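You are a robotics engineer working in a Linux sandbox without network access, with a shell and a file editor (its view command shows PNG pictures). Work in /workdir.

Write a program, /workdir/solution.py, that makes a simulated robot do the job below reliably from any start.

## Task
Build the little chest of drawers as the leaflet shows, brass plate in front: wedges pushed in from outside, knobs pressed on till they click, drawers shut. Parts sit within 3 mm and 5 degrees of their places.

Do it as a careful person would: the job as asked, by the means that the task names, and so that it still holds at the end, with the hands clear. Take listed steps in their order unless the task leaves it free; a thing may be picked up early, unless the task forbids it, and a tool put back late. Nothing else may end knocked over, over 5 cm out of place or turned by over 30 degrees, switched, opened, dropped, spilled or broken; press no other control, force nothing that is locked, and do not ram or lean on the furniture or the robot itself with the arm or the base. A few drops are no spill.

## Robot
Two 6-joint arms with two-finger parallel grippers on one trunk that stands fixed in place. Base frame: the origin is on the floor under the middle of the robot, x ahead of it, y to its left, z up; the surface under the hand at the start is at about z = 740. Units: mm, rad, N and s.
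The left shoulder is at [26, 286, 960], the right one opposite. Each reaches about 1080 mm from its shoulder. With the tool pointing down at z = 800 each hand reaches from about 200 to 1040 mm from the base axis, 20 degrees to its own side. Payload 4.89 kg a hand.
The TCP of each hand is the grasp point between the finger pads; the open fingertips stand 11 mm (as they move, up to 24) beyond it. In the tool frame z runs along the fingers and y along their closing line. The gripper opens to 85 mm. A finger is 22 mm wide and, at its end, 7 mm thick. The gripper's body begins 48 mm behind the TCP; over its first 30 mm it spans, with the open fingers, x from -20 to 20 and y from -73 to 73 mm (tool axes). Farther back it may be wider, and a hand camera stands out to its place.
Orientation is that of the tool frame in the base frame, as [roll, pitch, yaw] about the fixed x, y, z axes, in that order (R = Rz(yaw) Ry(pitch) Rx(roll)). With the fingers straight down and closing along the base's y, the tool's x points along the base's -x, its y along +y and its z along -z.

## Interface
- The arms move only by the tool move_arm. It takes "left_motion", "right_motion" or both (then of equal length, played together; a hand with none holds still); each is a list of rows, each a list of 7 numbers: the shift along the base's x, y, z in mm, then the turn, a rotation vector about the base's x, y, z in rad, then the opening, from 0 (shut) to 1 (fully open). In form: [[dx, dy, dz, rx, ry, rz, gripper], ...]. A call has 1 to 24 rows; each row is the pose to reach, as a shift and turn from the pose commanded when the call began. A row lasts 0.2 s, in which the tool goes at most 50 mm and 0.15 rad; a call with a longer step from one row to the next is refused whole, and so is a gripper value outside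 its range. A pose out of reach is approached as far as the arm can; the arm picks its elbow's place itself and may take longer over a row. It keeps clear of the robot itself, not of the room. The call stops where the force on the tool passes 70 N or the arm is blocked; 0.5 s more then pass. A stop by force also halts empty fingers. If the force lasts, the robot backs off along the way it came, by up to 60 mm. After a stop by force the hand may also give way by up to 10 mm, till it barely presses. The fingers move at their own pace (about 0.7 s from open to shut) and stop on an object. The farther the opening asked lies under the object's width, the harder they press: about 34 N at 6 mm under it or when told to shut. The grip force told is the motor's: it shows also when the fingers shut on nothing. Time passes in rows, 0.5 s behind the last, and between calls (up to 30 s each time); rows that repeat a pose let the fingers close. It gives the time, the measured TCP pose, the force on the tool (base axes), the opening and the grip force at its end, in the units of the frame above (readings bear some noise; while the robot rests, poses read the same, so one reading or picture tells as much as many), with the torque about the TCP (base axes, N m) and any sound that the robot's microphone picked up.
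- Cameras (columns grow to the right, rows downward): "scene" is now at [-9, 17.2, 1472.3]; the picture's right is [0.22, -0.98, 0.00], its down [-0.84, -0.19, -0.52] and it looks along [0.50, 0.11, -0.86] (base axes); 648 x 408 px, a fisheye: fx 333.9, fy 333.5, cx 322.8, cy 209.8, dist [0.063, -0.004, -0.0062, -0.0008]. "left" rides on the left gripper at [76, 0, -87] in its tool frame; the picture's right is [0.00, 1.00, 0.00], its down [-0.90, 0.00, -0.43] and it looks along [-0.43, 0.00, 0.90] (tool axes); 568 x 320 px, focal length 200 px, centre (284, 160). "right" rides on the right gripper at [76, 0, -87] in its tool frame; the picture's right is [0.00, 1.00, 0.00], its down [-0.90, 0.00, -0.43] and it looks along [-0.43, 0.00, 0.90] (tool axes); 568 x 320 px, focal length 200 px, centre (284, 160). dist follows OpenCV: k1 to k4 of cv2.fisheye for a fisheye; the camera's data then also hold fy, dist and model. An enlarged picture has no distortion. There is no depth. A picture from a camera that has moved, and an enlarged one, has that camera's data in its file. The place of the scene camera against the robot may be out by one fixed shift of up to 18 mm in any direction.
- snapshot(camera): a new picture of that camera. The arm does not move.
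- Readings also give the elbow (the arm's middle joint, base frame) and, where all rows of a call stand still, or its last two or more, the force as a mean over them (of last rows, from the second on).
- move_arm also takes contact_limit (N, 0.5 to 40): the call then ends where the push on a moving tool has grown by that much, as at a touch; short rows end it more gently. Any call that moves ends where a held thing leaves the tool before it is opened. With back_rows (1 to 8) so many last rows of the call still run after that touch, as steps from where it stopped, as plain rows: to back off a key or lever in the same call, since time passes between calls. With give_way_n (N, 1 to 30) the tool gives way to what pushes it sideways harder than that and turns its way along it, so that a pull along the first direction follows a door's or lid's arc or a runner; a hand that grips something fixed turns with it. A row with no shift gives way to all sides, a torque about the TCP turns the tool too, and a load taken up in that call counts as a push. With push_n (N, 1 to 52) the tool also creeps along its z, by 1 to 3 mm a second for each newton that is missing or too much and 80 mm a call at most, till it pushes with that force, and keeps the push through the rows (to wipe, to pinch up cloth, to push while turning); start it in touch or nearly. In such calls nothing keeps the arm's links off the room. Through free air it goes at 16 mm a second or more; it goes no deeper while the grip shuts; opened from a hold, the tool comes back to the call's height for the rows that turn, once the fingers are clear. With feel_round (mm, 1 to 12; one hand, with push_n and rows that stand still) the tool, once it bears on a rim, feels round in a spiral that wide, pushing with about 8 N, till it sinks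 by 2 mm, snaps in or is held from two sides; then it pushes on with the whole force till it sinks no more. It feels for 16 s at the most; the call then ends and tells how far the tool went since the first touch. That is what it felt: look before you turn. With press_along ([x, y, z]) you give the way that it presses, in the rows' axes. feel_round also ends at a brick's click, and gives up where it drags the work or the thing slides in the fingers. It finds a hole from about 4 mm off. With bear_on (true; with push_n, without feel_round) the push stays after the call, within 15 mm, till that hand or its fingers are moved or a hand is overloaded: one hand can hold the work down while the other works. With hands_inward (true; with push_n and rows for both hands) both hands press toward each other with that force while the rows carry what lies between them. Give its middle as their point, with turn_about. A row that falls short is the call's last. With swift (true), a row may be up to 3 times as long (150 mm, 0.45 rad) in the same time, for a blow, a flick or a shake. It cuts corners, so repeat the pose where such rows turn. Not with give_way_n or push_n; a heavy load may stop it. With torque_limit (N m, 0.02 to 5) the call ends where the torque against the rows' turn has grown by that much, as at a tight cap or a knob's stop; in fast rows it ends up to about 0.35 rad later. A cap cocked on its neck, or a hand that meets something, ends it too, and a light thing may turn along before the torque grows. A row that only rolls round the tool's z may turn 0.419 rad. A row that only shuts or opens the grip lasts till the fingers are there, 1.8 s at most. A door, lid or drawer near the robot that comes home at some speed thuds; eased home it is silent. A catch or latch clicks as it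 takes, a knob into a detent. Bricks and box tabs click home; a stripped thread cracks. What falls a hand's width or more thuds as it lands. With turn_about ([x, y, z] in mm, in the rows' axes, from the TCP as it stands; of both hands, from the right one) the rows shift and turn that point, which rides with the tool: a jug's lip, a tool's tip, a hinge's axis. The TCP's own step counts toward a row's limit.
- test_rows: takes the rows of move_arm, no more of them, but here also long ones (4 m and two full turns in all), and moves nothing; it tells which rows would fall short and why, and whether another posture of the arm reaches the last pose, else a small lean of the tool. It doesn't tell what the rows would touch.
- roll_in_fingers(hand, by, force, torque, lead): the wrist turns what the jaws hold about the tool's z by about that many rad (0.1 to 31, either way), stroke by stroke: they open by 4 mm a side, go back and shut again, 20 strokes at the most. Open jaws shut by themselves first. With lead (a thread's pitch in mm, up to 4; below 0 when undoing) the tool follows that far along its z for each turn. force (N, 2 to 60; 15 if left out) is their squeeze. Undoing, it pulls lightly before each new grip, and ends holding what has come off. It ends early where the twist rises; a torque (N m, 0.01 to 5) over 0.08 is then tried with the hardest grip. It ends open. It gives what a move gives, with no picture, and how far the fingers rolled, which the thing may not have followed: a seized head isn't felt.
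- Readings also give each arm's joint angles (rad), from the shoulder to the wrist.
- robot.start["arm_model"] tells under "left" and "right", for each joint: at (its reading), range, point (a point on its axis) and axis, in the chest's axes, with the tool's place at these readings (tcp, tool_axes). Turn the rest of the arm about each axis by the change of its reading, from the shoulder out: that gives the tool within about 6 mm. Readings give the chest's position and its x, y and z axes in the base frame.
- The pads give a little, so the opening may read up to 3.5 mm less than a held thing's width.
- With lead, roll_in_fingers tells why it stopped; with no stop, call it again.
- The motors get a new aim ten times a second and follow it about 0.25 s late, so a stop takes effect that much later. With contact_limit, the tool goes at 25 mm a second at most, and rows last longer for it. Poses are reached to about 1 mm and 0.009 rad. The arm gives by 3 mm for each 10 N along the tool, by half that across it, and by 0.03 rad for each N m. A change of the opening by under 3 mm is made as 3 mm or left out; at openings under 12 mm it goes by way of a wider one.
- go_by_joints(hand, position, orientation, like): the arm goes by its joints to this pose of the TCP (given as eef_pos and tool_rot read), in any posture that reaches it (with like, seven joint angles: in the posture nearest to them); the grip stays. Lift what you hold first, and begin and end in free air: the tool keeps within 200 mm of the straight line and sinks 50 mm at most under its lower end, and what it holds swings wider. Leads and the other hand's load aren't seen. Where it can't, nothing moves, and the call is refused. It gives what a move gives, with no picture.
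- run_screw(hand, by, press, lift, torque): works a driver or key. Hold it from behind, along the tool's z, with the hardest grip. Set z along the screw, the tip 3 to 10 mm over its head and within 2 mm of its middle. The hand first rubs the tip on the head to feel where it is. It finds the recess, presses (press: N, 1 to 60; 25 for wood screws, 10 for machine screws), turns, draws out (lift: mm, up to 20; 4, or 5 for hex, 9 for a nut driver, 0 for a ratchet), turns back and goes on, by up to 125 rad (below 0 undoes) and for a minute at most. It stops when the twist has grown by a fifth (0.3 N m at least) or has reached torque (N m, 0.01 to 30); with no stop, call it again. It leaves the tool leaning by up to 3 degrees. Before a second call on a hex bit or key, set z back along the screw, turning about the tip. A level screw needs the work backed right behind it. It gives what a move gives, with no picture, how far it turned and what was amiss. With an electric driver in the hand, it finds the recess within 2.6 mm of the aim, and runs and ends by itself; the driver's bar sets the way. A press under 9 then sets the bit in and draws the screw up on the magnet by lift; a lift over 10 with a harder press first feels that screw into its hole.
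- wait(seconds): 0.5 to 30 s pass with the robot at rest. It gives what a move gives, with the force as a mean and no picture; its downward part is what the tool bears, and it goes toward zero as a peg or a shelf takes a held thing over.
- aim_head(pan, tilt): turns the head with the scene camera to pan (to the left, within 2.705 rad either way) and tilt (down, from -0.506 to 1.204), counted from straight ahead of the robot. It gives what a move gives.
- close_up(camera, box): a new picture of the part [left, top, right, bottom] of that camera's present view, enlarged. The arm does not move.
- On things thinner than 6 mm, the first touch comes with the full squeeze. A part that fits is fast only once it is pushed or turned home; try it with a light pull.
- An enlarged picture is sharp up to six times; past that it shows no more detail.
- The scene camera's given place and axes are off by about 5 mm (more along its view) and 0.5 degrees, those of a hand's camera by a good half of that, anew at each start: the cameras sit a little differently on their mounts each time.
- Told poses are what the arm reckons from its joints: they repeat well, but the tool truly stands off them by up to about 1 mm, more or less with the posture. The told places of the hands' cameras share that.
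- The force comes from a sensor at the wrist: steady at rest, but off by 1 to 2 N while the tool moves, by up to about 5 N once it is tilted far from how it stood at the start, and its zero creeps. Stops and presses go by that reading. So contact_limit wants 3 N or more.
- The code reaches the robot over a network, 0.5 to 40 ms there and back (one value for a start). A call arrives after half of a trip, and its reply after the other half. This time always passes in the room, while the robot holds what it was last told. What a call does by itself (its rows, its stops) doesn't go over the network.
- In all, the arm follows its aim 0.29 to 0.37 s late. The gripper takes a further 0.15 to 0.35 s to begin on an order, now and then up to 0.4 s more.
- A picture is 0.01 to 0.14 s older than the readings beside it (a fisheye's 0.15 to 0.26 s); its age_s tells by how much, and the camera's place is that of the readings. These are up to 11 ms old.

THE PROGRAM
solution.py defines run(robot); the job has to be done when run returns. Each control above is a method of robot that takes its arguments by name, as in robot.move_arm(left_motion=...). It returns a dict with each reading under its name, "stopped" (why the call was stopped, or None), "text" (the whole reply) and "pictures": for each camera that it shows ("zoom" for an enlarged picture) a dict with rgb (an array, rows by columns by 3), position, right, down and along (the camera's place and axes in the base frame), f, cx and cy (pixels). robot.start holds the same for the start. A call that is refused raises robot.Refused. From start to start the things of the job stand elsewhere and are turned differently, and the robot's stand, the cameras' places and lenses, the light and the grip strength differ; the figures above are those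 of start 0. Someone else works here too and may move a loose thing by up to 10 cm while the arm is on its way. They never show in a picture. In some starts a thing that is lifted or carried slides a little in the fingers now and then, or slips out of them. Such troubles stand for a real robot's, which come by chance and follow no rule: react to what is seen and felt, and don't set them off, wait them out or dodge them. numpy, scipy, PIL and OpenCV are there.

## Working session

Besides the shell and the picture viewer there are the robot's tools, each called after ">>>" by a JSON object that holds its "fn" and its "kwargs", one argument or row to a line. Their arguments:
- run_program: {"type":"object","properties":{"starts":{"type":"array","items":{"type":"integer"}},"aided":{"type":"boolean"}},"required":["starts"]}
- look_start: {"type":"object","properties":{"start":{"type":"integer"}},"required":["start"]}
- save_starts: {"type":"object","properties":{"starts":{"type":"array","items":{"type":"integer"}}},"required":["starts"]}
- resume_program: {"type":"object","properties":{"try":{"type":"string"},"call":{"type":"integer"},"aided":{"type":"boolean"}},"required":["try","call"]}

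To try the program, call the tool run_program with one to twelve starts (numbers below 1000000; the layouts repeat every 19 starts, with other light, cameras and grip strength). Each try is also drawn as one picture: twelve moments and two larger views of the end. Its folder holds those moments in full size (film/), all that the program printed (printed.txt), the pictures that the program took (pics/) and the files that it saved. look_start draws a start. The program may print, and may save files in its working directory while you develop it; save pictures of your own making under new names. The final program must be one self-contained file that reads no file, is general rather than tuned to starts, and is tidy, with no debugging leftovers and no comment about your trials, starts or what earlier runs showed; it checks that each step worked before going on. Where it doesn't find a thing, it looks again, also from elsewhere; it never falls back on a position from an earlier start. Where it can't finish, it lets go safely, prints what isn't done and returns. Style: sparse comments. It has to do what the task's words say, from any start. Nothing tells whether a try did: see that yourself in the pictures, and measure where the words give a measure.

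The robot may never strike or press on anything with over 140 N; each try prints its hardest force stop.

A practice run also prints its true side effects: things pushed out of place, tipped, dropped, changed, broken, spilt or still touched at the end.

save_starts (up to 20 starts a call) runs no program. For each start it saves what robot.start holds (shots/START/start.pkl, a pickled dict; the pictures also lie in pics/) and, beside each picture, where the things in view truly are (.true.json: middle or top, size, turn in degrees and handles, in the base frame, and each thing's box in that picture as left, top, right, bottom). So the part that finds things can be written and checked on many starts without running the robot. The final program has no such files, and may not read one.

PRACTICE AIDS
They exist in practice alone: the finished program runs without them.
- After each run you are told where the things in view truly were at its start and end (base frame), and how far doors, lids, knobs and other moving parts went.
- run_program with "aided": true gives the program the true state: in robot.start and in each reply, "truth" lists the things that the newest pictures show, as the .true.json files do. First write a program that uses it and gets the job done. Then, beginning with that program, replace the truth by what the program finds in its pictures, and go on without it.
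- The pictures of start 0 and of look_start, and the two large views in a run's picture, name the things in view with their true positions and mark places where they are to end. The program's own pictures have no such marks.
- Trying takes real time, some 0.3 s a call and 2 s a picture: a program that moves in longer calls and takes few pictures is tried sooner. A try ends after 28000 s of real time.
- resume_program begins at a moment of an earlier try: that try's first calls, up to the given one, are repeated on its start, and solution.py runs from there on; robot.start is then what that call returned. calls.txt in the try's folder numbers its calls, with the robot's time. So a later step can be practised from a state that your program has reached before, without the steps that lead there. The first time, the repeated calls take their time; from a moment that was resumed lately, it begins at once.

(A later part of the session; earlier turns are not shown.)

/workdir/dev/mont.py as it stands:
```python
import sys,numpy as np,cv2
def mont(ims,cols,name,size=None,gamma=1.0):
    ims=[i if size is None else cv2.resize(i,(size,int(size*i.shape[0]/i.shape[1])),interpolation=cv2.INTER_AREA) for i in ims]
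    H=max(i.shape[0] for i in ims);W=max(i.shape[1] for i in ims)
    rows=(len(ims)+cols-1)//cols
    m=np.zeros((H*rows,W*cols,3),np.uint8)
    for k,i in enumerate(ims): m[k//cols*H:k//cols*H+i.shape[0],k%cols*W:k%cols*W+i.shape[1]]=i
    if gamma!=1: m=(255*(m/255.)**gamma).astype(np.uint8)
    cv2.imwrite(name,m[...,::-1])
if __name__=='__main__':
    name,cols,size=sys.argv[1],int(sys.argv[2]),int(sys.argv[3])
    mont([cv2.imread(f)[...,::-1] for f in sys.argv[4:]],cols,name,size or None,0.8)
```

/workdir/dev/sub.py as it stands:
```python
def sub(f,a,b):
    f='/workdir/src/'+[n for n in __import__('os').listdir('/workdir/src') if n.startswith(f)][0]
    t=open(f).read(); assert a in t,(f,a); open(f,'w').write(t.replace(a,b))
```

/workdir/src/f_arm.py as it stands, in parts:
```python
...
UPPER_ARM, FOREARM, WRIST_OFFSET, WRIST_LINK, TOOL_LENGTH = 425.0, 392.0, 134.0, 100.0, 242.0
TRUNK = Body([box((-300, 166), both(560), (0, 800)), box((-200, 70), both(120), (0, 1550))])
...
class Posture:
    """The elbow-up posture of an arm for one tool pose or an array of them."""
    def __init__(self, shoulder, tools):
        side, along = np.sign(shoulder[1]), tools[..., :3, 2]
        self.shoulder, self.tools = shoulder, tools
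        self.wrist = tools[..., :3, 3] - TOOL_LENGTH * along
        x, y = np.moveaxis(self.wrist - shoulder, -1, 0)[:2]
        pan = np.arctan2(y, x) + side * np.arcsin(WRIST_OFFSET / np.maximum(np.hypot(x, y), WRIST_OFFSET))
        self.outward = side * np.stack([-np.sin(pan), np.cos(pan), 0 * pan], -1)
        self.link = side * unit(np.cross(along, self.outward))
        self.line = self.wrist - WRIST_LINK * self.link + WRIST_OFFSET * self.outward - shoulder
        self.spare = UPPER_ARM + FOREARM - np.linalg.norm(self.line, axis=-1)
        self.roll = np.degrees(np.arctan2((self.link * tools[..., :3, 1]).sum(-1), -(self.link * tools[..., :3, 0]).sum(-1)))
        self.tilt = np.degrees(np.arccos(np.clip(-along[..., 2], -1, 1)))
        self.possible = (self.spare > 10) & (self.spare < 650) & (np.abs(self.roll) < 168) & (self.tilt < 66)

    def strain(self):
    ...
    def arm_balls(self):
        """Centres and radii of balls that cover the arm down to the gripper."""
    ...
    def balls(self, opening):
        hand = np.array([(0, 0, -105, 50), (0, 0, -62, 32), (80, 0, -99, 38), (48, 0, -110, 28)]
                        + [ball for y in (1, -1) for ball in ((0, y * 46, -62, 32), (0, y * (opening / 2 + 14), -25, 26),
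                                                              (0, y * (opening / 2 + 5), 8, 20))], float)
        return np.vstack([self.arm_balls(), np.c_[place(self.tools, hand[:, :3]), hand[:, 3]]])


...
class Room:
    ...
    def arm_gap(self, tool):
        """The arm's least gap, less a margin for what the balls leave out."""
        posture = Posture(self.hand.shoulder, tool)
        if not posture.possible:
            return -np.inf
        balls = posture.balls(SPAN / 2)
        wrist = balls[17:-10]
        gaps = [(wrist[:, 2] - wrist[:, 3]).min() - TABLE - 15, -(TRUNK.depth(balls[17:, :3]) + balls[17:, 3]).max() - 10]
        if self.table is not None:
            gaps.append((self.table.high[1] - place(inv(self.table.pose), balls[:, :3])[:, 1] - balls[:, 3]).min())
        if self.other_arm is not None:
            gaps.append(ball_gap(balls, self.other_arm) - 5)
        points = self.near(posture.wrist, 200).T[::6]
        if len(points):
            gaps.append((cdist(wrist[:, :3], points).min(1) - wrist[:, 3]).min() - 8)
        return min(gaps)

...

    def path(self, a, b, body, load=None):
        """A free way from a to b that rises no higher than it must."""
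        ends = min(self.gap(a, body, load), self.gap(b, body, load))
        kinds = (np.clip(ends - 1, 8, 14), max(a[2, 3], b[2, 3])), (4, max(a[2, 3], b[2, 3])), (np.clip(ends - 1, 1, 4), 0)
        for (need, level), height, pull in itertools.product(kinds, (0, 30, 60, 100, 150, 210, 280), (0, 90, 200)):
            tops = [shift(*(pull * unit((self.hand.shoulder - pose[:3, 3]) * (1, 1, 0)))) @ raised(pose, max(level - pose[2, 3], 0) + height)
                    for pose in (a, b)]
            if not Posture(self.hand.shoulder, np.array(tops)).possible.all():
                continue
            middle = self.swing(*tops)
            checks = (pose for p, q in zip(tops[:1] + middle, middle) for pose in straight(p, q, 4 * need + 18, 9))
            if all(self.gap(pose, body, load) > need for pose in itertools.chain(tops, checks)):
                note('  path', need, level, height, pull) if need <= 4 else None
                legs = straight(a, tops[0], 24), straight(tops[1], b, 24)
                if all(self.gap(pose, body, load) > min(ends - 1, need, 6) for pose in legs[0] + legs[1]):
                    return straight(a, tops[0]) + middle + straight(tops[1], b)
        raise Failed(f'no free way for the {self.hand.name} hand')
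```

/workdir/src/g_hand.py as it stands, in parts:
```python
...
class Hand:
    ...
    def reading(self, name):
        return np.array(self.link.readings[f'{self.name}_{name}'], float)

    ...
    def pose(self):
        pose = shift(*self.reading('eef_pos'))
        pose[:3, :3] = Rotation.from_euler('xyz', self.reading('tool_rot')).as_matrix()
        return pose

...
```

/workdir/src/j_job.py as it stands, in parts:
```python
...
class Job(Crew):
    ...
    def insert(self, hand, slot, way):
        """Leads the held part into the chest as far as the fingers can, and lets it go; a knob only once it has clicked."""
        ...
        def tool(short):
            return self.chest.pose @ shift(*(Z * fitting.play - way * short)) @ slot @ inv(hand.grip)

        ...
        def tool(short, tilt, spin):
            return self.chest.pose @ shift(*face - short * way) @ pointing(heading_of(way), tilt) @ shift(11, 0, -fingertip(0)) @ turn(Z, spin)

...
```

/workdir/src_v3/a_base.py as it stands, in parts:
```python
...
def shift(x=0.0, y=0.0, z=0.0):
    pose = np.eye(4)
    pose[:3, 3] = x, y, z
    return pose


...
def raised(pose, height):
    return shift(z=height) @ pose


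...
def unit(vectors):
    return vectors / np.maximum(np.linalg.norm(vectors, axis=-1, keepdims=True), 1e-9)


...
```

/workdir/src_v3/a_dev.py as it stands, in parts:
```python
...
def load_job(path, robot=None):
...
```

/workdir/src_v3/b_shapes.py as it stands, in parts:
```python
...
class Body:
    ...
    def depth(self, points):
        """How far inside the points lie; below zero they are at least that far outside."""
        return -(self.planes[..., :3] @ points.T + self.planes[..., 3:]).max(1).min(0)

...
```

```bash
cd /workdir && cat > dev/t36.py <<'E'
import sys; sys.path.insert(0,'dev')
from lib import *
import lib
for run,call,side in (('022_start80',623,1),('022_start80',688,1),('022_start81',572,0)):
    job=load_job(f'runs/{run}/state{call}.pkl')
    h=job.hands[side]
    print(run,call,h.name,h.pose[:3,3],'joints',h.reading('joint angles'))
    path=job.room(h).path(h.aim,h.berth,h.body,h.load)+[h.berth]
    room=job.room(h)
    for i,p in enumerate(path):
        P=Posture(h.shoulder,p); b=P.arm_balls()
        end=h.shoulder+P.line
        pan=np.degrees(np.arctan2(P.line[1],P.line[0]))
        print(i,'tcp',p[:3,3].round(0),'tilt %.0f roll %.0f spare %.0f'%(P.tilt,P.roll,P.spare),'elbow',b[10,:3].round(0),'end',end.round(0),'pan %.0f'%pan,'r %.0f'%np.hypot(*(P.wrist-h.shoulder)[:2]),'gap %.0f'%room.arm_gap(p))
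E
timeout 200 python3 dev/t36.py
```

```text
022_start80 623 right [647.9  49.5 834.6] joints [0.66 0.83 0.   1.31 2.17 2.11 1.49]
0 tcp [628.  34. 868.] tilt 30 roll 85 spare 188 elbow [ 285. -246. 1276.] end [ 549.  -42. 1072.] pan 38 r 731 gap 20
1 tcp [609.  18. 901.] tilt 30 roll 85 spare 206 elbow [ 261. -265. 1301.] end [ 530.  -57. 1106.] pan 38 r 706 gap 17
2 tcp [589.   3. 934.] tilt 30 roll 85 spare 221 elbow [ 236. -284. 1322.] end [ 510.  -73. 1139.] pan 38 r 682 gap 14
3 tcp [570. -13. 967.] tilt 30 roll 85 spare 234 elbow [ 210. -304. 1340.] end [ 491.  -88. 1172.] pan 38 r 657 gap 28
4 tcp [ 550.  -28. 1001.] tilt 30 roll 85 spare 244 elbow [ 184. -325. 1355.] end [ 471. -104. 1205.] pan 38 r 633 gap 47
5 tcp [ 531.  -44. 1034.] tilt 30 roll 85 spare 251 elbow [ 158. -345. 1367.] end [ 451. -120. 1238.] pan 38 r 608 gap 47
6 tcp [ 511.  -60. 1067.] tilt 30 roll 85 spare 255 elbow [ 132. -365. 1375.] end [ 432. -135. 1271.] pan 37 r 584 gap 52
7 tcp [ 492.  -75. 1100.] tilt 30 roll 85 spare 256 elbow [ 106. -384. 1381.] end [ 412. -151. 1304.] pan 37 r 559 gap 67
8 tcp [ 474.  -94. 1100.] tilt 29 roll 75 spare 276 elbow [  85. -401. 1384.] end [ 395. -174. 1306.] pan 36 r 532 gap 82
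9 tcp [ 457. -112. 1100.] tilt 27 roll 66 spare 295 elbow [  63. -417. 1385.] end [ 378. -196. 1309.] pan 35 r 507 gap 98
10 tcp [ 440. -131. 1100.] tilt 26 roll 56 spare 313 elbow [  40. -433. 1384.] end [ 361. -219. 1311.] pan 34 r 480 gap 116
11 tcp [ 423. -149. 1100.] tilt 24 roll 47 spare 331 elbow [  16. -447. 1382.] end [ 343. -242. 1313.] pan 32 r 454 gap 125
12 tcp [ 405. -168. 1100.] tilt 23 roll 37 spare 348 elbow [  -9. -460. 1377.] end [ 325. -265. 1315.] pan 30 r 428 gap 110
13 tcp [ 386. -188. 1100.] tilt 21 roll 27 spare 365 elbow [ -39. -473. 1370.] end [ 304. -289. 1317.] pan 28 r 399 gap 93
14 tcp [ 368. -208. 1100.] tilt 19 roll 17 spare 381 elbow [ -69. -482. 1360.] end [ 283. -313. 1319.] pan 26 r 372 gap 77
15 tcp [ 347. -230. 1100.] tilt 17 roll 6 spare 398 elbow [-105. -487. 1346.] end [ 258. -339. 1321.] pan 22 r 340 gap 58
16 tcp [ 326. -253. 1100.] tilt 15 roll -6 spare 412 elbow [-141. -486. 1328.] end [ 231. -364. 1323.] pan 18 r 310 gap 59
17 tcp [ 300. -280. 1100.] tilt 13 roll -19 spare 427 elbow [-189. -472. 1301.] end [ 194. -392. 1325.] pan 12 r 272 gap 77
18 tcp [ 273. -310. 1100.] tilt 10 roll -34 spare 439 elbow [-236. -433. 1265.] end [ 151. -416. 1327.] pan 3 r 233 gap 99
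19 tcp [ 244. -341. 1100.] tilt 7 roll -51 spare 446 elbow [-270. -349. 1218.] end [  97. -428. 1329.] pan -12 r 192 gap 113
20 tcp [ 226. -360. 1100.] tilt 6 roll -55 spare 445 elbow [-268. -272. 1187.] end [  64. -422. 1331.] pan -24 r 170 gap 112
21 tcp [ 209. -378. 1100.] tilt 4 roll -65 spare 441 elbow [-220. -161. 1147.] end [  33. -395. 1334.] pan 137 r 148 gap 103
22 tcp [ 192. -397. 1100.] tilt 3 roll -90 spare 427 elbow [ -44.  -29. 1090.] end [  30. -325. 1337.] pan 108 r 129 gap 69
23 tcp [ 175. -415. 1100.] tilt 1 roll -92 spare 423 elbow [  15.  -19. 1092.] end [  30. -322. 1340.] pan 107 r 112 gap 64
24 tcp [ 161. -430. 1100.] tilt 0 roll -96 spare 421 elbow [  81.  -17. 1094.] end [  38. -317. 1342.] pan 102 r 102 gap 60
25 tcp [ 201. -434. 1100.] tilt 0 roll -77 spare 431 elbow [ -27.  -43. 1135.] end [  48. -367. 1342.] pan 103 r 142 gap 88
26 tcp [ 241. -438. 1100.] tilt 0 roll -53 spare 434 elbow [-147. -143. 1207.] end [  73. -438. 1342.] pan -53 r 182 gap 162
27 tcp [ 280. -442. 1100.] tilt 0 roll -43 spare 427 elbow [-164. -211. 1255.] end [ 116. -472. 1342.] pan -43 r 222 gap 180
28 tcp [ 320. -446. 1100.] tilt 0 roll -37 spare 415 elbow [-152. -262. 1293.] end [ 160. -494. 1342.] pan -37 r 262 gap 195
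29 tcp [ 360. -450. 1100.] tilt 0 roll -32 spare 399 elbow [-128. -302. 1323.] end [ 204. -510. 1342.] pan -32 r 302 gap 206
30 tcp [ 360. -450. 1100.] tilt 0 roll -32 spare 399 elbow [-128. -302. 1323.] end [ 204. -510. 1342.] pan -32 r 302 gap 206
022_start80 688 right [643.8  55.2 864.5] joints [0.71 0.83 0.   1.27 2.11 2.27 1.55]
0 tcp [622.  38. 899.] tilt 40 roll 89 spare 181 elbow [ 274. -235. 1277.] end [ 531.  -12. 1084.] pan 41 r 736 gap 20
1 tcp [600.  20. 932.] tilt 40 roll 89 spare 201 elbow [ 249. -256. 1304.] end [ 509.  -30. 1117.] pan 41 r 708 gap 14
2 tcp [577.   2. 966.] tilt 40 roll 89 spare 219 elbow [ 223. -278. 1326.] end [ 488.  -48. 1151.] pan 41 r 680 gap 23
3 tcp [555. -16. 999.] tilt 40 roll 89 spare 234 elbow [ 196. -301. 1345.] end [ 466.  -66. 1185.] pan 41 r 652 gap 24
4 tcp [ 533.  -34. 1033.] tilt 40 roll 90 spare 245 elbow [ 169. -325. 1360.] end [ 444.  -84. 1218.] pan 41 r 625 gap 9
5 tcp [ 511.  -52. 1066.] tilt 40 roll 90 spare 254 elbow [ 141. -349. 1371.] end [ 422. -102. 1252.] pan 41 r 597 gap 8
6 tcp [ 489.  -70. 1100.] tilt 40 roll 90 spare 259 elbow [ 114. -372. 1379.] end [ 400. -120. 1286.] pan 41 r 569 gap 20
7 tcp [ 473.  -88. 1100.] tilt 38 roll 81 spare 278 elbow [  95. -390. 1382.] end [ 385. -143. 1289.] pan 40 r 544 gap 36
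8 tcp [ 457. -105. 1100.] tilt 36 roll 72 spare 295 elbow [  76. -407. 1384.] end [ 370. -164. 1292.] pan 39 r 519 gap 54
9 tcp [ 441. -123. 1100.] tilt 34 roll 63 spare 313 elbow [  55. -424. 1385.] end [ 355. -187. 1296.] pan 38 r 494 gap 74
10 tcp [ 424. -142. 1100.] tilt 32 roll 53 spare 331 elbow [  32. -441. 1383.] end [ 338. -212. 1299.] pan 37 r 467 gap 98
11 tcp [ 407. -160. 1100.] tilt 30 roll 43 spare 348 elbow [   8. -457. 1380.] end [ 322. -235. 1303.] pan 35 r 441 gap 99
12 tcp [ 392. -177. 1100.] tilt 28 roll 35 spare 363 elbow [ -16. -470. 1375.] end [ 306. -257. 1305.] pan 33 r 417 gap 86
13 tcp [ 377. -193. 1100.] tilt 27 roll 27 spare 376 elbow [ -39. -481. 1369.] end [ 290. -278. 1308.] pan 32 r 394 gap 73
14 tcp [ 362. -210. 1100.] tilt 25 roll 18 spare 389 elbow [ -65. -490. 1360.] end [ 274. -300. 1310.] pan 29 r 370 gap 61
15 tcp [ 341. -232. 1100.] tilt 22 roll 7 spare 406 elbow [-102. -498. 1345.] end [ 250. -328. 1313.] pan 26 r 338 gap 43
16 tcp [ 320. -256. 1100.] tilt 19 roll -6 spare 420 elbow [-142. -499. 1325.] end [ 223. -357. 1316.] pan 21 r 305 gap 52
17 tcp [ 294. -284. 1100.] tilt 16 roll -20 spare 435 elbow [-193. -484. 1295.] end [ 186. -388. 1319.] pan 14 r 266 gap 73
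18 tcp [ 266. -314. 1100.] tilt 13 roll -35 spare 445 elbow [-244. -439. 1256.] end [ 141. -415. 1323.] pan 4 r 225 gap 97
19 tcp [ 234. -350. 1100.] tilt 9 roll -50 spare 449 elbow [-278. -328. 1200.] end [  80. -425. 1327.] pan -15 r 180 gap 111
20 tcp [ 220. -366. 1100.] tilt 7 roll -55 spare 448 elbow [-266. -246. 1170.] end [  50. -415. 1329.] pan 152 r 161 gap 107
21 tcp [ 205. -382. 1100.] tilt 5 roll -68 spare 441 elbow [-199. -129. 1130.] end [  25. -380. 1332.] pan 132 r 142 gap 96
22 tcp [ 187. -401. 1100.] tilt 3 roll -88 spare 427 elbow [ -41.  -28. 1090.] end [  26. -325. 1337.] pan 110 r 123 gap 69
23 tcp [ 172. -418. 1100.] tilt 1 roll -91 spare 423 elbow [  21.  -18. 1092.] end [  29. -322. 1340.] pan 107 r 109 gap 64
24 tcp [ 161. -430. 1100.] tilt 0 roll -96 spare 421 elbow [  81.  -17. 1094.] end [  38. -317. 1342.] pan 102 r 102 gap 60
25 tcp [ 201. -434. 1100.] tilt 0 roll -77 spare 431 elbow [ -27.  -43. 1135.] end [  48. -367. 1342.] pan 103 r 142 gap 88
26 tcp [ 241. -438. 1100.] tilt 0 roll -53 spare 434 elbow [-147. -143. 1207.] end [  73. -438. 1342.] pan -53 r 182 gap 162
27 tcp [ 280. -442. 1100.] tilt 0 roll -43 spare 427 elbow [-164. -211. 1255.] end [ 116. -472. 1342.] pan -43 r 222 gap 180
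28 tcp [ 320. -446. 1100.] tilt 0 roll -37 spare 415 elbow [-152. -262. 1293.] end [ 160. -494. 1342.] pan -37 r 262 gap 195
29 tcp [ 360. -450. 1100.] tilt 0 roll -32 spare 399 elbow [-128. -302. 1323.] end [ 204. -510. 1342.] pan -32 r 302 gap 206
30 tcp [ 360. -450. 1100.] tilt 0 roll -32 spare 399 elbow [-128. -302. 1323.] end [ 204. -510. 1342.] pan -32 r 302 gap 206
022_start81 572 left [570.5  -9.6 827.9] joints [0.71 0.69 0.   1.84 2.94 2.19 0.92]
0 tcp [552.   6. 861.] tilt 42 roll -53 spare 343 elbow [ 238.  267. 1314.] end [ 418.  112. 1002.] pan -41 r 579 gap 15
1 tcp [533.  22. 895.] tilt 42 roll -53 spare 364 elbow [ 209.  292. 1337.] end [ 399.  128. 1036.] pan -41 r 555 gap 37
2 tcp [513.  39. 930.] tilt 42 roll -53 spare 381 elbow [ 177.  319. 1356.] end [ 380.  144. 1070.] pan -41 r 531 gap 68
3 tcp [494.  55. 964.] tilt 42 roll -53 spare 394 elbow [ 143.  348. 1370.] end [ 361.  160. 1104.] pan -41 r 507 gap 98
4 tcp [475.  71. 998.] tilt 42 roll -53 spare 404 elbow [ 108.  378. 1380.] end [ 342.  177. 1138.] pan -41 r 483 gap 110
5 tcp [ 456.   87. 1032.] tilt 42 roll -53 spare 410 elbow [  73.  408. 1384.] end [ 323.  193. 1172.] pan -41 r 459 gap 91
6 tcp [ 437.  103. 1066.] tilt 42 roll -53 spare 411 elbow [  39.  438. 1384.] end [ 304.  209. 1207.] pan -41 r 435 gap 72
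7 tcp [ 418.  119. 1100.] tilt 42 roll -54 spare 408 elbow [   8.  465. 1379.] end [ 285.  225. 1241.] pan -41 r 412 gap 53
8 tcp [ 402.  138. 1100.] tilt 39 roll -45 spare 421 elbow [ -17.  482. 1373.] end [ 271.  248. 1248.] pan -39 r 388 gap 42
9 tcp [ 387.  156. 1100.] tilt 37 roll -36 spare 431 elbow [ -42.  497. 1365.] end [ 257.  269. 1255.] pan -37 r 366 gap 32
10 tcp [ 371.  175. 1100.] tilt 35 roll -27 spare 441 elbow [ -69.  510. 1354.] end [ 243.  291. 1262.] pan -35 r 344 gap 21
11 tcp [ 354.  197. 1100.] tilt 32 roll -16 spare 451 elbow [-103.  521. 1339.] end [ 225.  317. 1270.] pan -32 r 317 gap 25
12 tcp [ 336.  218. 1100.] tilt 29 roll -6 spare 458 elbow [-137.  525. 1322.] end [ 207.  341. 1278.] pan -28 r 293 gap 34
13 tcp [ 318.  240. 1100.] tilt 26 roll 4 spare 464 elbow [-173.  521. 1300.] end [ 186.  365. 1285.] pan -24 r 268 gap 54
14 tcp [ 299.  263. 1100.] tilt 23 roll 15 spare 468 elbow [-212.  505. 1275.] end [ 161.  388. 1292.] pan -17 r 242 gap 63
15 tcp [ 271.  297. 1100.] tilt 18 roll 30 spare 469 elbow [-265.  451. 1232.] end [ 119.  414. 1303.] pan -6 r 205 gap 91
16 tcp [ 242.  332. 1100.] tilt 13 roll 46 spare 463 elbow [-293.  339. 1182.] end [  67.  421. 1314.] pan 13 r 170 gap 106
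17 tcp [ 233.  343. 1100.] tilt 11 roll 46 spare 459 elbow [-289.  291. 1165.] end [  50.  416. 1317.] pan -160 r 160 gap 104
18 tcp [ 224.  354. 1100.] tilt 10 roll 49 spare 454 elbow [-271.  230. 1147.] end [  33.  405. 1321.] pan -150 r 150 gap 99
19 tcp [ 215.  365. 1100.] tilt 8 roll 56 spare 447 elbow [-226.  151. 1122.] end [  18.  381. 1326.] pan -137 r 140 gap 89
20 tcp [ 206.  375. 1100.] tilt 7 roll 71 spare 432 elbow [-112.   53. 1086.] end [  15.  331. 1331.] pan -117 r 131 gap 76
21 tcp [ 179.  408. 1100.] tilt 3 roll 83 spare 424 elbow [ -15.   23. 1092.] end [  21.  325. 1339.] pan -112 r 109 gap 67
22 tcp [ 161.  430. 1100.] tilt 0 roll 96 spare 421 elbow [  81.   17. 1094.] end [  38.  317. 1342.] pan -102 r 102 gap 60
23 tcp [ 201.  434. 1100.] tilt 0 roll 77 spare 431 elbow [ -27.   42. 1135.] end [  48.  367. 1342.] pan -103 r 142 gap 104
24 tcp [ 241.  438. 1100.] tilt 0 roll 53 spare 434 elbow [-146.  143. 1207.] end [  73.  438. 1342.] pan 53 r 182 gap 162
25 tcp [ 280.  442. 1100.] tilt 0 roll 43 spare 427 elbow [-164.  211. 1255.] end [ 116.  472. 1342.] pan 43 r 222 gap 180
26 tcp [ 320.  446. 1100.] tilt 0 roll 37 spare 415 elbow [-152.  262. 1293.] end [ 160.  494. 1342.] pan 37 r 262 gap 194
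27 tcp [ 360.  450. 1100.] tilt 0 roll 32 spare 399 elbow [-127.  302. 1322.] end [ 204.  510. 1342.] pan 32 r 302 gap 206
28 tcp [ 360.  450. 1100.] tilt 0 roll 32 spare 399 elbow [-127.  302. 1322.] end [ 204.  510. 1342.] pan 32 r 302 gap 206
```

```bash
cd /workdir && cp -r src src_v4 && python3 - <<'E'
import sys; sys.path.insert(0,'dev')
from sub import sub
sub('f_', """        pan = np.arctan2(y, x) + side * np.arcsin(WRIST_OFFSET / np.maximum(np.hypot(x, y), WRIST_OFFSET))
""", """        self.radius = np.hypot(x, y)
        pan = np.arctan2(y, x) + side * np.arcsin(WRIST_OFFSET / np.maximum(self.radius, WRIST_OFFSET))
""")
sub('f_', """        self.possible = (self.spare > 10) & (self.spare < 650) & (np.abs(self.roll) < 168) & (self.tilt < 66)
""", """        # With the wrist right over the shoulder, the elbow would swing round into the trunk.
        self.possible = (self.spare > 10) & (self.spare < 650) & (np.abs(self.roll) < 168) & (self.tilt < 66) & (self.radius > 220)
""")
sub('f_', """-(TRUNK.depth(balls[17:, :3]) + balls[17:, 3]).max() - 10]""", """-(TRUNK.depth(balls[8:, :3]) + balls[8:, 3]).max() - 10]""")
sub('f_', """            tops = [shift(*(pull * unit((self.hand.shoulder - pose[:3, 3]) * (1, 1, 0)))) @ raised(pose, max(level - pose[2, 3], 0) + height)
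                    for pose in (a, b)]
""", """            tops = [self.drawn_in(raised(pose, max(level - pose[2, 3], 0) + height), pull) for pose in (a, b)]
""")
sub('f_', """    def path(self, a, b, body, load=None):
""", """    def drawn_in(self, tool, pull):
        \"\"\"The pose pulled towards the shoulder, as far as the arm has room to fold.\"\"\"
        pull = np.clip(Posture(self.hand.shoulder, tool).radius - 290, 0, pull)
        return shift(*pull * unit((self.hand.shoulder - tool[:3, 3]) * (1, 1, 0))) @ tool

    def path(self, a, b, body, load=None):
""")
E
timeout 200 python3 dev/t36.py | awk '/022_/{print} /tcp/{print}' | cut -c1-150 | awk 'NR%3==1'
```

```text
022_start80 623 right [647.9  49.5 834.6] joints [0.66 0.83 0.   1.31 2.17 2.11 1.49]
2 tcp [613.  21. 940.] tilt 30 roll 85 spare 191 elbow [ 252. -272. 1309.] end [ 534.  -54. 1144.] pan 38 r 711 gap 3
5 tcp [ 578.   -7. 1045.] tilt 30 roll 85 spare 193 elbow [ 198. -314. 1348.] end [ 498.  -82. 1249.] pan 38 r 667 gap 2
8 tcp [ 520. -117. 1111.] tilt 23 roll 55 spare 255 elbow [  96. -400. 1383.] end [ 435. -213. 1324.] pan 29 r 545 gap 70
11 tcp [ 463. -228. 1177.] tilt 15 roll 26 spare 279 elbow [ -17. -441. 1377.] end [ 360. -336. 1399.] pan 16 r 432 gap 112
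14 tcp [ 406. -338. 1244.] tilt 7 roll -3 spare 260 elbow [ -98. -405. 1354.] end [ 273. -439. 1474.] pan -5 r 341 gap 72
17 tcp [ 349. -449. 1310.] tilt 0 roll -33 spare 204 elbow [ -88. -323. 1346.] end [ 191. -506. 1552.] pan -33 r 290 gap 11
20 tcp [ 355. -450. 1184.] tilt 0 roll -33 spare 323 elbow [-121. -305. 1327.] end [ 199. -509. 1426.] pan -33 r 297 gap -8
23 tcp [ 360. -450. 1100.] tilt 0 roll -32 spare 399 elbow [-128. -302. 1323.] end [ 204. -510. 1342.] pan -32 r 302 gap -11Traceback (most recent call last):
  File "/workdir/dev/t36.py", line 8, in <module>
    path=job.room(h).path(h.aim,h.berth,h.body,h.load)+[h.berth]
         ~~~~~~~~~~~~~~~~^^^^^^^^^^^^^^^^^^^^^^^^^^^^^
  File "/workdir/dev/../src/f_arm.py", line 174, in path
    raise Failed(f'no free way for the {self.hand.name} hand')
lib.Failed: no free way for the right hand
```

```bash
cd /workdir && grep -v -E "TRUE|fit " runs/022_start88/log.txt | sed -n '/SETBACK/,$p' | cut -c1-200
```

```text
SETBACK at call 536 Failed the drawer slipped out of the left hand | follow:1236 < glide:1244 < take:1794 < fetch:1992 < mount:2136
missing {} gone []
  inspect drawer [0.8] 421 [-0.19  0.26  0.55 -0.02 -0.08 -0.19]
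== call 548 clock 1108.2 real 2086 cpu 292: drawer
take drawer left 0.37 [ 585.48 -168.56  739.99]
  inspect drawer [0.85] 391 [-0.13 -0.22  0.32 -0.04  0.02 -0.09]
  at grasp [ 0.07 -0.3   0.4 ] [ 0.6 -0.2  0.5]
  width 50.9 [ 0.3 -0.5  0.6]
  watch 17 [-1.55 -1.49 -1.49]
  measure [ 0.2 -0.2 -0.3  0.3  0.5  0.1] [-0.  -0.4  0.3] [ 0.4 -0.3 -0. ]
   feel [-0.19  0.92 -0.09] [ 0.6 -0.1 -0.4]
  entered 0 True 42.0 [-0.48 -0.81 -0.09] [ 0.6 -0.1 -0.4]
  measure [-0.3  0.  -0.3  0.2  0.2 -0.1] [ 0.4 -0.4 -0. ] [0.3 0.3 0.2]
  seen [ -0.35 -70.48   0.09  -0.17   0.16  -0.21] 70.28 70.58 69
  measure [ 0.   0.1 -0.  -0.1  0.2  0.1] [-0.1  0.4  0.4] [ 0.3 -0.1  0. ]
  sits [ -0.35 -41.4   -0.2   -0.26  -0.04  -0.28]
  pushed (42, 0) [ 0.29 -0.7  -0.05] [ 0.  -1.  -0.7]
  watch 3 [0.19 0.34 0.37]
  measure [-0.  -0.5 -0.  -0.  -0.1 -0. ] [ 0.4 -0.1 -0.4] [-0.1  0.4 -0.2]
  sits [ 0.54 -0.04  0.35  0.01  0.16 -0.09]
== call 588 clock 1185.6 real 2242 cpu 317: knob
take knob left 4.1 [ 463.7  -333.44  747.12]
  inspect knob [0.65 0.38] 134 [-0.81  0.27  0.72  0.01  0.01 -1.07]
  at grasp [-0.39 -0.34  0.15] [ 0.4 -0.8 -0.1]
  width 14.8 [ 0.5 -0.9 -0.2]
  watch 5 [0.19 0.2  0.31]
  measure [ 0.5 -0.8  0.5  0.9  0.9 -0. ] [-0.7 -0.1  0.7] [-0.1 -0.1 -0.4]
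  steady [ 1.82  0.92 -0.68] [-4.8 -2.4 32.4] 0.0
   feel [-4.26  3.85 -0.22] [ 0.5 -0.8 -0.8]
  entered 0 False 0.0 [ 0.49 -5.72 -0.23] [ 0.5 -0.8 -0.8]
  watch 5 [0.03 0.05 0.16]
  measure [ 0.4 -0.  -0.  -0.3 -0.3  0. ] [1.5 0.3 0. ] [-0.5  0.2 -0.7]
  steady [ 0.44 -0.09 -0.88] [-4.2 -1.9 32.3] 0.0
   feel [-4.06  4.32 -0.31] [-0.8 -0.3  0.2]
   feel [-3.77  4.22 -0.71] [-0.8 -0.5 -0.9]
   feel [-3.26  3.92  0.49] [-1.2  0.1 -1.3]
   feel [-3.62  3.88 -0.32] [-1.2 -0.4 -0.2]
   feel [-3.11  3.56  0.09] [-0.8 -0.7 -0.8]
  entered 1 False 0.0 [-1.85 -4.72  0.08] [-0.8 -0.7 -0.8]
  watch 5 [-0.    0.02  0.13]
  measure [ 0.1 -0.3  0.6 -2.  -1.8  0. ] [ 1.6  0.3 -0.1] [-0.1  0.5 -0.3]
  watch 6 [0.   0.01 0.02]
  measure [-0.3  0.1  1.4 -3.9 -3.6  0. ] [-0.2  0.  -0. ] [ 0.3  0.3 -0.5]
  measure [ 0.1 -0.   0.  -0.2 -0.2 -0. ] [-0. -0.  0.] [ 0.3  0.3 -0.4]
  steady [ 1.8   0.49 -0.68] [-5.1 -2.7 32. ] 0.0
   feel [-3.    4.45 -0.49] [-0.5 -0.4  0. ]
   feel [-3.79  3.85 -0.89] [ 0.  -0.8 -0.4]
   feel [-3.15  4.3  -0.7 ] [-0.6 -0.1 -0.3]
   feel [-3.24  3.39 -0.59] [-0.3 -0.4 -0.5]
   feel [-3.55  3.7  -0.6 ] [-0.9 -0.2 -0.1]
   feel [-3.04  3.39 -0.29] [-0.8 -0.4  0.4]
   feel [-2.75  4.1  -0.6 ] [-0.7 -0.5  0.1]
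   feel [-2.64  3.59 -0.79] [-1.1 -0.2  0.1]
   feel [-3.39  3.45 -0.49] [ 0.4 -1.3 -0.5]
  entered 2 False 0.0 [ 0.14 -4.83 -0.5 ] [ 0.4 -1.3 -0.5]
  watch 5 [-0.03 -0.01  0.11]
  measure [ 0.   0.1  0.7 -1.6 -1.5 -0. ] [ 2.5  0.6 -0. ] [-0.2  0.1 -0.1]
  steady [ 0.13  1.14 -0.55] [-5.  -2.9 32.3] 0.0
   feel [-4.06  3.92  0.94] [-0.7 -0.1 -0.6]
   feel [-4.12  3.88  0.14] [-0.4 -0.1  0. ]
   feel [ 0.09 -0.34  0.34] [-0.5 -0.2 -1.6]
  entered 3 True 0.0 [-1.54  0.31  0.34] [-0.5 -0.2 -1.6]
  HEARD 738 heard: snap
   press 1.91
== call 741 clock 1431.1 real 2842 cpu 353: knob
take knob right 2.44 [ 512.12 -382.39  757.41]
  inspect knob [0.81] 128 [-0.26  0.75  0.16 -0.    0.03  0.  ]
  at grasp [ 0.07 -0.6   0.74] [ 0.6  1.1 -1.5]
  width 14.4 [ 0.8  1.  -1.4]
  watch 7 [0.3  0.33 0.35]
  measure [-0.3  0.2 -0.2  0.1  0.1  0. ] [ 2.2 -1.  -0.6] [-0.8  0.   0.4]
  steady [ 0.83  0.1  -0.39] [-4.6  2.7 31.9] 0.0
   feel [-3.36  4.49  0.56] [-3.3  0.  -0.6]
  entered 0 False 0.0 [-0.55 -5.58  0.55] [-3.3  0.  -0.6]
  watch 7 [0.26 0.29 0.31]
  measure [ 0.  -0.  -2.5  0.4  0.4  0. ] [ 0.6 -0.3 -0.2] [-0.8 -0.2  0.7]
  steady [-0.36  0.35 -0.09] [-5.6  3.4 32. ] 0.0
   feel [0.32 0.37 0.09] [-2.9 -0.3 -0.8]
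  entered 1 True 0.0 [-0.49 -0.06  0.09] [-2.9 -0.3 -0.8]
  HEARD 787 heard: snap
   press 14.07
   press 6.53
   press 2.86
   press 2.8
== call 794 clock 1546.4 real 3047 cpu 377: knob
take knob right 2.59 [ 476.29 -395.45  757.32]
  inspect knob [0.77] 126 [-0.28 -0.02  0.03  0.01  0.01 -0.  ]
  at grasp [ 0.19 -0.29 -0.04] [ 1.4  1.5 -0.3]
  width 14.8 [ 1.5  1.3 -0.5]
  watch 6 [0.39 0.46 0.48]
  measure [-0.4  0.1  0.8 -0.6 -0.6 -0. ] [ 1.6 -1.6 -0.2] [-0.   0.   0.9]
  steady [ 1.43  0.69 -1.66] [-5.5  2.3 32.3] 35.0
   feel [-3.16  4.01  0.15] [-3.7  0.6 -0.8]
  entered 0 False 0.0 [-0.41 -5.09  0.14] [-3.7  0.6 -0.8]
  watch 6 [0.39 0.46 0.47]
  measure [ 0.2  0.   0.  -0.2 -0.2 -0. ] [ 1.  -0.2 -0.1] [-0.5 -0.3  0.2]
  steady [ 0.59 -0.17 -1.26] [-5.1  2.5 30.9] 35.0
   feel [-3.29  4.24  0.13] [-3.6  0.1 -0.5]
   feel [-3.79  3.74  0.43] [-3.5  0.6 -0.7]
   feel [-3.19  3.54 -0.27] [-3.8  0.3 -0.1]
   feel [-3.04  3.6   0.44] [-4.   0.7  0.3]
   feel [-2.44  2.98 -0.57] [-2.6 -0.7 -0.7]
  entered 1 False 0.0 [-1.94 -3.84 -0.57] [-2.6 -0.7 -0.7]
  watch 6 [0.4  0.47 0.48]
  measure [-0.2  0.1 -0.2  0.9  0.9  0. ] [ 1.8 -0.3  0.3] [-0.3  0.2  0.9]
  steady [ 0.62  0.69 -1.84] [-5.1  2.1 30.6] 35.0
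   feel [-3.22  4.55 -0.41] [-4.1  0.4  0.1]
   feel [-3.12  4.15 -0.31] [-4.   0.2 -0.2]
   feel [-2.98  4.21 -0.41] [-3.3  0.4 -0.5]
   feel [-0.17  0.19 -0.12] [-2.6 -0.7 -1.3]
  entered 2 True 0.0 [-1.71 -0.25 -0.12] [-2.6 -0.7 -1.3]
  HEARD 889 heard: snap
   press 13.53
   press 6.73
   press 3.56
   press 1.89
== call 895 clock 1749.5 real 3410 cpu 406: knob
take knob right 2.52 [ 498.   -346.17  757.47]
  inspect knob [0.79] 112 [ 0.12 -0.33  0.27  0.    0.   -0.  ]
  at grasp [ 0.62 -0.22 -0.13] [ 0.   1.8 -1.1]
  width 14.4 [ 0.1  1.  -1.2]
  watch 8 [0.37 0.4  0.43]
  measure [-0.1  0.   0.1 -0.2 -0.2 -0. ] [ 2.1 -0.8 -0. ] [-0.2  0.7  0.9]
  steady [ 0.87  0.4  -1.28] [-5.2  2.6 32.4] 20.0
   feel [-4.26  3.65 -0.32] [-3.6  0.5 -0.8]
  entered 0 False 0.0 [ 0.68 -5.57 -0.33] [-3.6  0.5 -0.8]
  watch 9 [0.38 0.41 0.43]
  measure [-0.4  0.5 -0.  -0.1 -0.1 -0. ] [0.7 0.2 0. ] [-0.2  0.3  0.6]
  steady [-0.23 -0.32 -1.2 ] [-5.8  3.2 30.7] 20.0
   feel [ 0.31  0.55 -0.03] [-2.8 -0.6 -1.3]
  entered 1 True 0.0 [-0.6  -0.19 -0.03] [-2.8 -0.6 -1.3]
  HEARD 943 heard: snap
   press 2.19
```

```bash
cd /workdir && python3 - <<'E'
import sys; sys.path.insert(0,'dev')
from sub import sub
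sub('f_', """-(TRUNK.depth(balls[8:, :3]) + balls[8:, 3]).max() - 10]""", """-(TRUNK.depth(balls[11:, :3]) + balls[11:, 3]).max() - 10]""")
E
timeout 200 python3 dev/t36.py | cut -c1-150 | awk '/022_/{print;next} NR%3==1'
echo; grep -h SETBACK runs/01[5-9]*/log.txt runs/02*/log.txt | sed -E 's/SETBACK at call [0-9]+ //; s/\|.*//' | sort | uniq -c | sort -rn | head -30; grep -H "slipped out" runs/*/log.txt | sed -E 's/runs.//; s/.log.txt:SETBACK at call//; s/Failed//; s/:[0-9]+//g' | cut -c1-170
```

```text
022_start80 623 right [647.9  49.5 834.6] joints [0.66 0.83 0.   1.31 2.17 2.11 1.49]
2 tcp [589.   3. 934.] tilt 30 roll 85 spare 221 elbow [ 236. -284. 1322.] end [ 510.  -73. 1139.] pan 38 r 682 gap 14
5 tcp [ 531.  -44. 1034.] tilt 30 roll 85 spare 251 elbow [ 158. -345. 1367.] end [ 451. -120. 1238.] pan 38 r 608 gap 47
8 tcp [ 477. -113. 1100.] tilt 28 roll 73 spare 286 elbow [  74. -410. 1385.] end [ 394. -197. 1307.] pan 34 r 519 gap 99
11 tcp [ 431. -233. 1100.] tilt 18 roll 35 spare 363 elbow [ -43. -452. 1371.] end [ 328. -336. 1317.] pan 17 r 403 gap 139
14 tcp [ 384. -358. 1100.] tilt 7 roll -4 spare 403 elbow [-144. -386. 1331.] end [ 243. -450. 1330.] pan -9 r 315 gap 135
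17 tcp [ 349. -449. 1100.] tilt 0 roll -33 spare 404 elbow [-136. -292. 1315.] end [ 191. -506. 1342.] pan -33 r 290 gap 110
022_start80 688 right [643.8  55.2 864.5] joints [0.71 0.83 0.   1.27 2.11 2.27 1.55]
2 tcp [577.   2. 966.] tilt 40 roll 89 spare 219 elbow [ 223. -278. 1326.] end [ 488.  -48. 1151.] pan 41 r 680 gap 23
5 tcp [ 511.  -52. 1066.] tilt 40 roll 90 spare 254 elbow [ 141. -349. 1371.] end [ 422. -102. 1252.] pan 41 r 597 gap 8
8 tcp [ 463. -139. 1100.] tilt 33 roll 67 spare 313 elbow [  55. -423. 1385.] end [ 370. -207. 1295.] pan 34 r 494 gap 100
11 tcp [ 420. -255. 1100.] tilt 20 roll 30 spare 382 elbow [ -67. -457. 1364.] end [ 306. -348. 1311.] pan 16 r 380 gap 120
14 tcp [ 374. -382. 1100.] tilt 7 roll -11 spare 410 elbow [-155. -362. 1322.] end [ 224. -464. 1330.] pan -15 r 300 gap 149
17 tcp [ 360. -450. 1100.] tilt 0 roll -32 spare 399 elbow [-128. -302. 1323.] end [ 204. -510. 1342.] pan -32 r 302 gap 120
022_start81 572 left [570.5  -9.6 827.9] joints [0.71 0.69 0.   1.84 2.94 2.19 0.92]
0 tcp [552.   6. 861.] tilt 42 roll -53 spare 343 elbow [ 238.  267. 1314.] end [ 418.  112. 1002.] pan -41 r 579 gap 15
3 tcp [494.  55. 964.] tilt 42 roll -53 spare 394 elbow [ 143.  348. 1370.] end [ 361.  160. 1104.] pan -41 r 507 gap 96
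6 tcp [ 437.  103. 1066.] tilt 42 roll -53 spare 411 elbow [  39.  438. 1384.] end [ 304.  209. 1207.] pan -41 r 435 gap 72
9 tcp [ 398.  211. 1100.] tilt 31 roll -30 spare 439 elbow [ -92.  490. 1350.] end [ 256.  329. 1270.] pan -25 r 336 gap 53
12 tcp [ 370.  348. 1100.] tilt 12 roll 7 spare 434 elbow [-185.  376. 1304.] end [ 201.  445. 1315.] pan 10 r 275 gap 130
15 tcp [ 349.  449. 1100.] tilt 0 roll 33 spare 404 elbow [-136.  292. 1315.] end [ 191.  506. 1342.] pan 33 r 290 gap 110

      9 Failed there is no way to take the knob 
      7 Failed there is no way to take the cover 
      7 Failed the knob is not where it was 
      7 Failed no knob is to be seen 
      3 Failed the knob is not to be seen 
      3 Failed the knob does not sit in its place 
      3 Failed the drawer slipped out of the left hand 
      2 Failed the drawer is not where it was 
      1 Failed the wedge is not where it was 
      1 Failed the shelf is not where it was 
      1 Failed the partition slipped out of the left hand 
      1 Failed the left hand was stopped: stopped in row 1 (right hand): the arm was blocked (arm near the robot's body); the commanded pose is now the measured one 
      1 Failed the knob slipped out of the right hand 
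      1 Failed the cover slipped out of the left hand 
      1 Failed the cover is not where it was 
020_start64 407  the drawer slipped out of the left hand | follow < glide < take < fetch < mount
020_start68 192  the cover slipped out of the left hand | follow < glide < take < fetch < mount
020_start69 119  the partition slipped out of the left hand | follow < glide < take < fetch < mount
020_start69 627  the knob slipped out of the right hand | follow < travel < insert < mount
022_start76 485  the drawer slipped out of the left hand | follow < travel < insert < mount
022_start88 536  the drawer slipped out of the left hand | follow < glide < take < fetch < mountgrep: runs/01[5-9]*/log.txt: No such file or directory
```

```bash
cd /workdir && cat > dev/t37.py <<'E'
import re,glob,sys,numpy as np
np.set_printoptions(precision=1,suppress=True,linewidth=200)
def vecs(l): return [np.array(list(map(float,m.split()))) for m in re.findall(r'\[([-0-9. e]+)\]',l)]
for f in sorted(glob.glob(f'runs/{sys.argv[1]}*/log.txt')):
    out=[];kind=None;st=None
    for l in open(f):
        if l.startswith('=='): kind=l.split(':')[1].strip(); out.append('|' if kind=='knob' else '')
        if l.startswith('take') and kind=='knob': out.append(l.split()[-0 if 0 else 2][0] if l.split()[1]=='knob' and l.split()[2]!='block' else '')
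        if l.startswith('  steady'): st=vecs(l)[0]
        if l.startswith('  entered'):
            ok='True' in l
            if kind=='knob': out.append(('ok' if ok else 'MISS')+f'({np.hypot(*st[:2]):.1f})')
            elif not ok: out.append('MISS:'+kind)
    print(f.split('/')[1],' '.join(o for o in out if o))
E
python3 dev/t37.py 022
```

```text
022_start76 | r ok(1.2) | r ok(0.4) | r ok(1.1) | r ok(0.3)
022_start78 | l ok(0.6) | r ok(0.6) | l ok(0.8) | r MISS(0.6) ok(1.3)
022_start80 | r ok(0.4) | l ok(0.1) | r ok(0.3) | l | l MISS(1.0) ok(0.7)
022_start81 | r ok(1.2) | r ok(0.6) | r ok(0.4) | r MISS(0.7) ok(1.4)
022_start84 | l ok(1.9) | r ok(1.4) | l ok(0.5) | l MISS(1.6) ok(0.4)
022_start86 | l ok(0.6) | r ok(1.1) | r ok(0.7) | r ok(0.8)
022_start87 | r ok(0.7) | r ok(0.5) | r ok(1.0) | r MISS(0.6) ok(0.9)
022_start88 | l MISS(2.0) MISS(0.4) MISS(1.9) ok(1.1) | r MISS(0.8) ok(0.5) | r MISS(1.6) MISS(0.6) ok(0.9) | r MISS(1.0) ok(0.4)
022_start89 | r MISS(1.4) ok(1.0) | r ok(0.7) | r MISS(0.7) ok(1.2) | r ok(0.9)
022_start90 | r MISS(1.3) ok(0.3) | r MISS(0.5) ok(0.1) | r ok(1.1) | r MISS(0.3) ok(0.3)
022_start91 | r ok(1.3) | r ok(0.4) | r ok(0.3) | r ok(0.7)
022_start92 | l ok(0.8) | r MISS(1.2) ok(0.9) | r MISS(1.4) ok(0.6) | r ok(0.4)
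```

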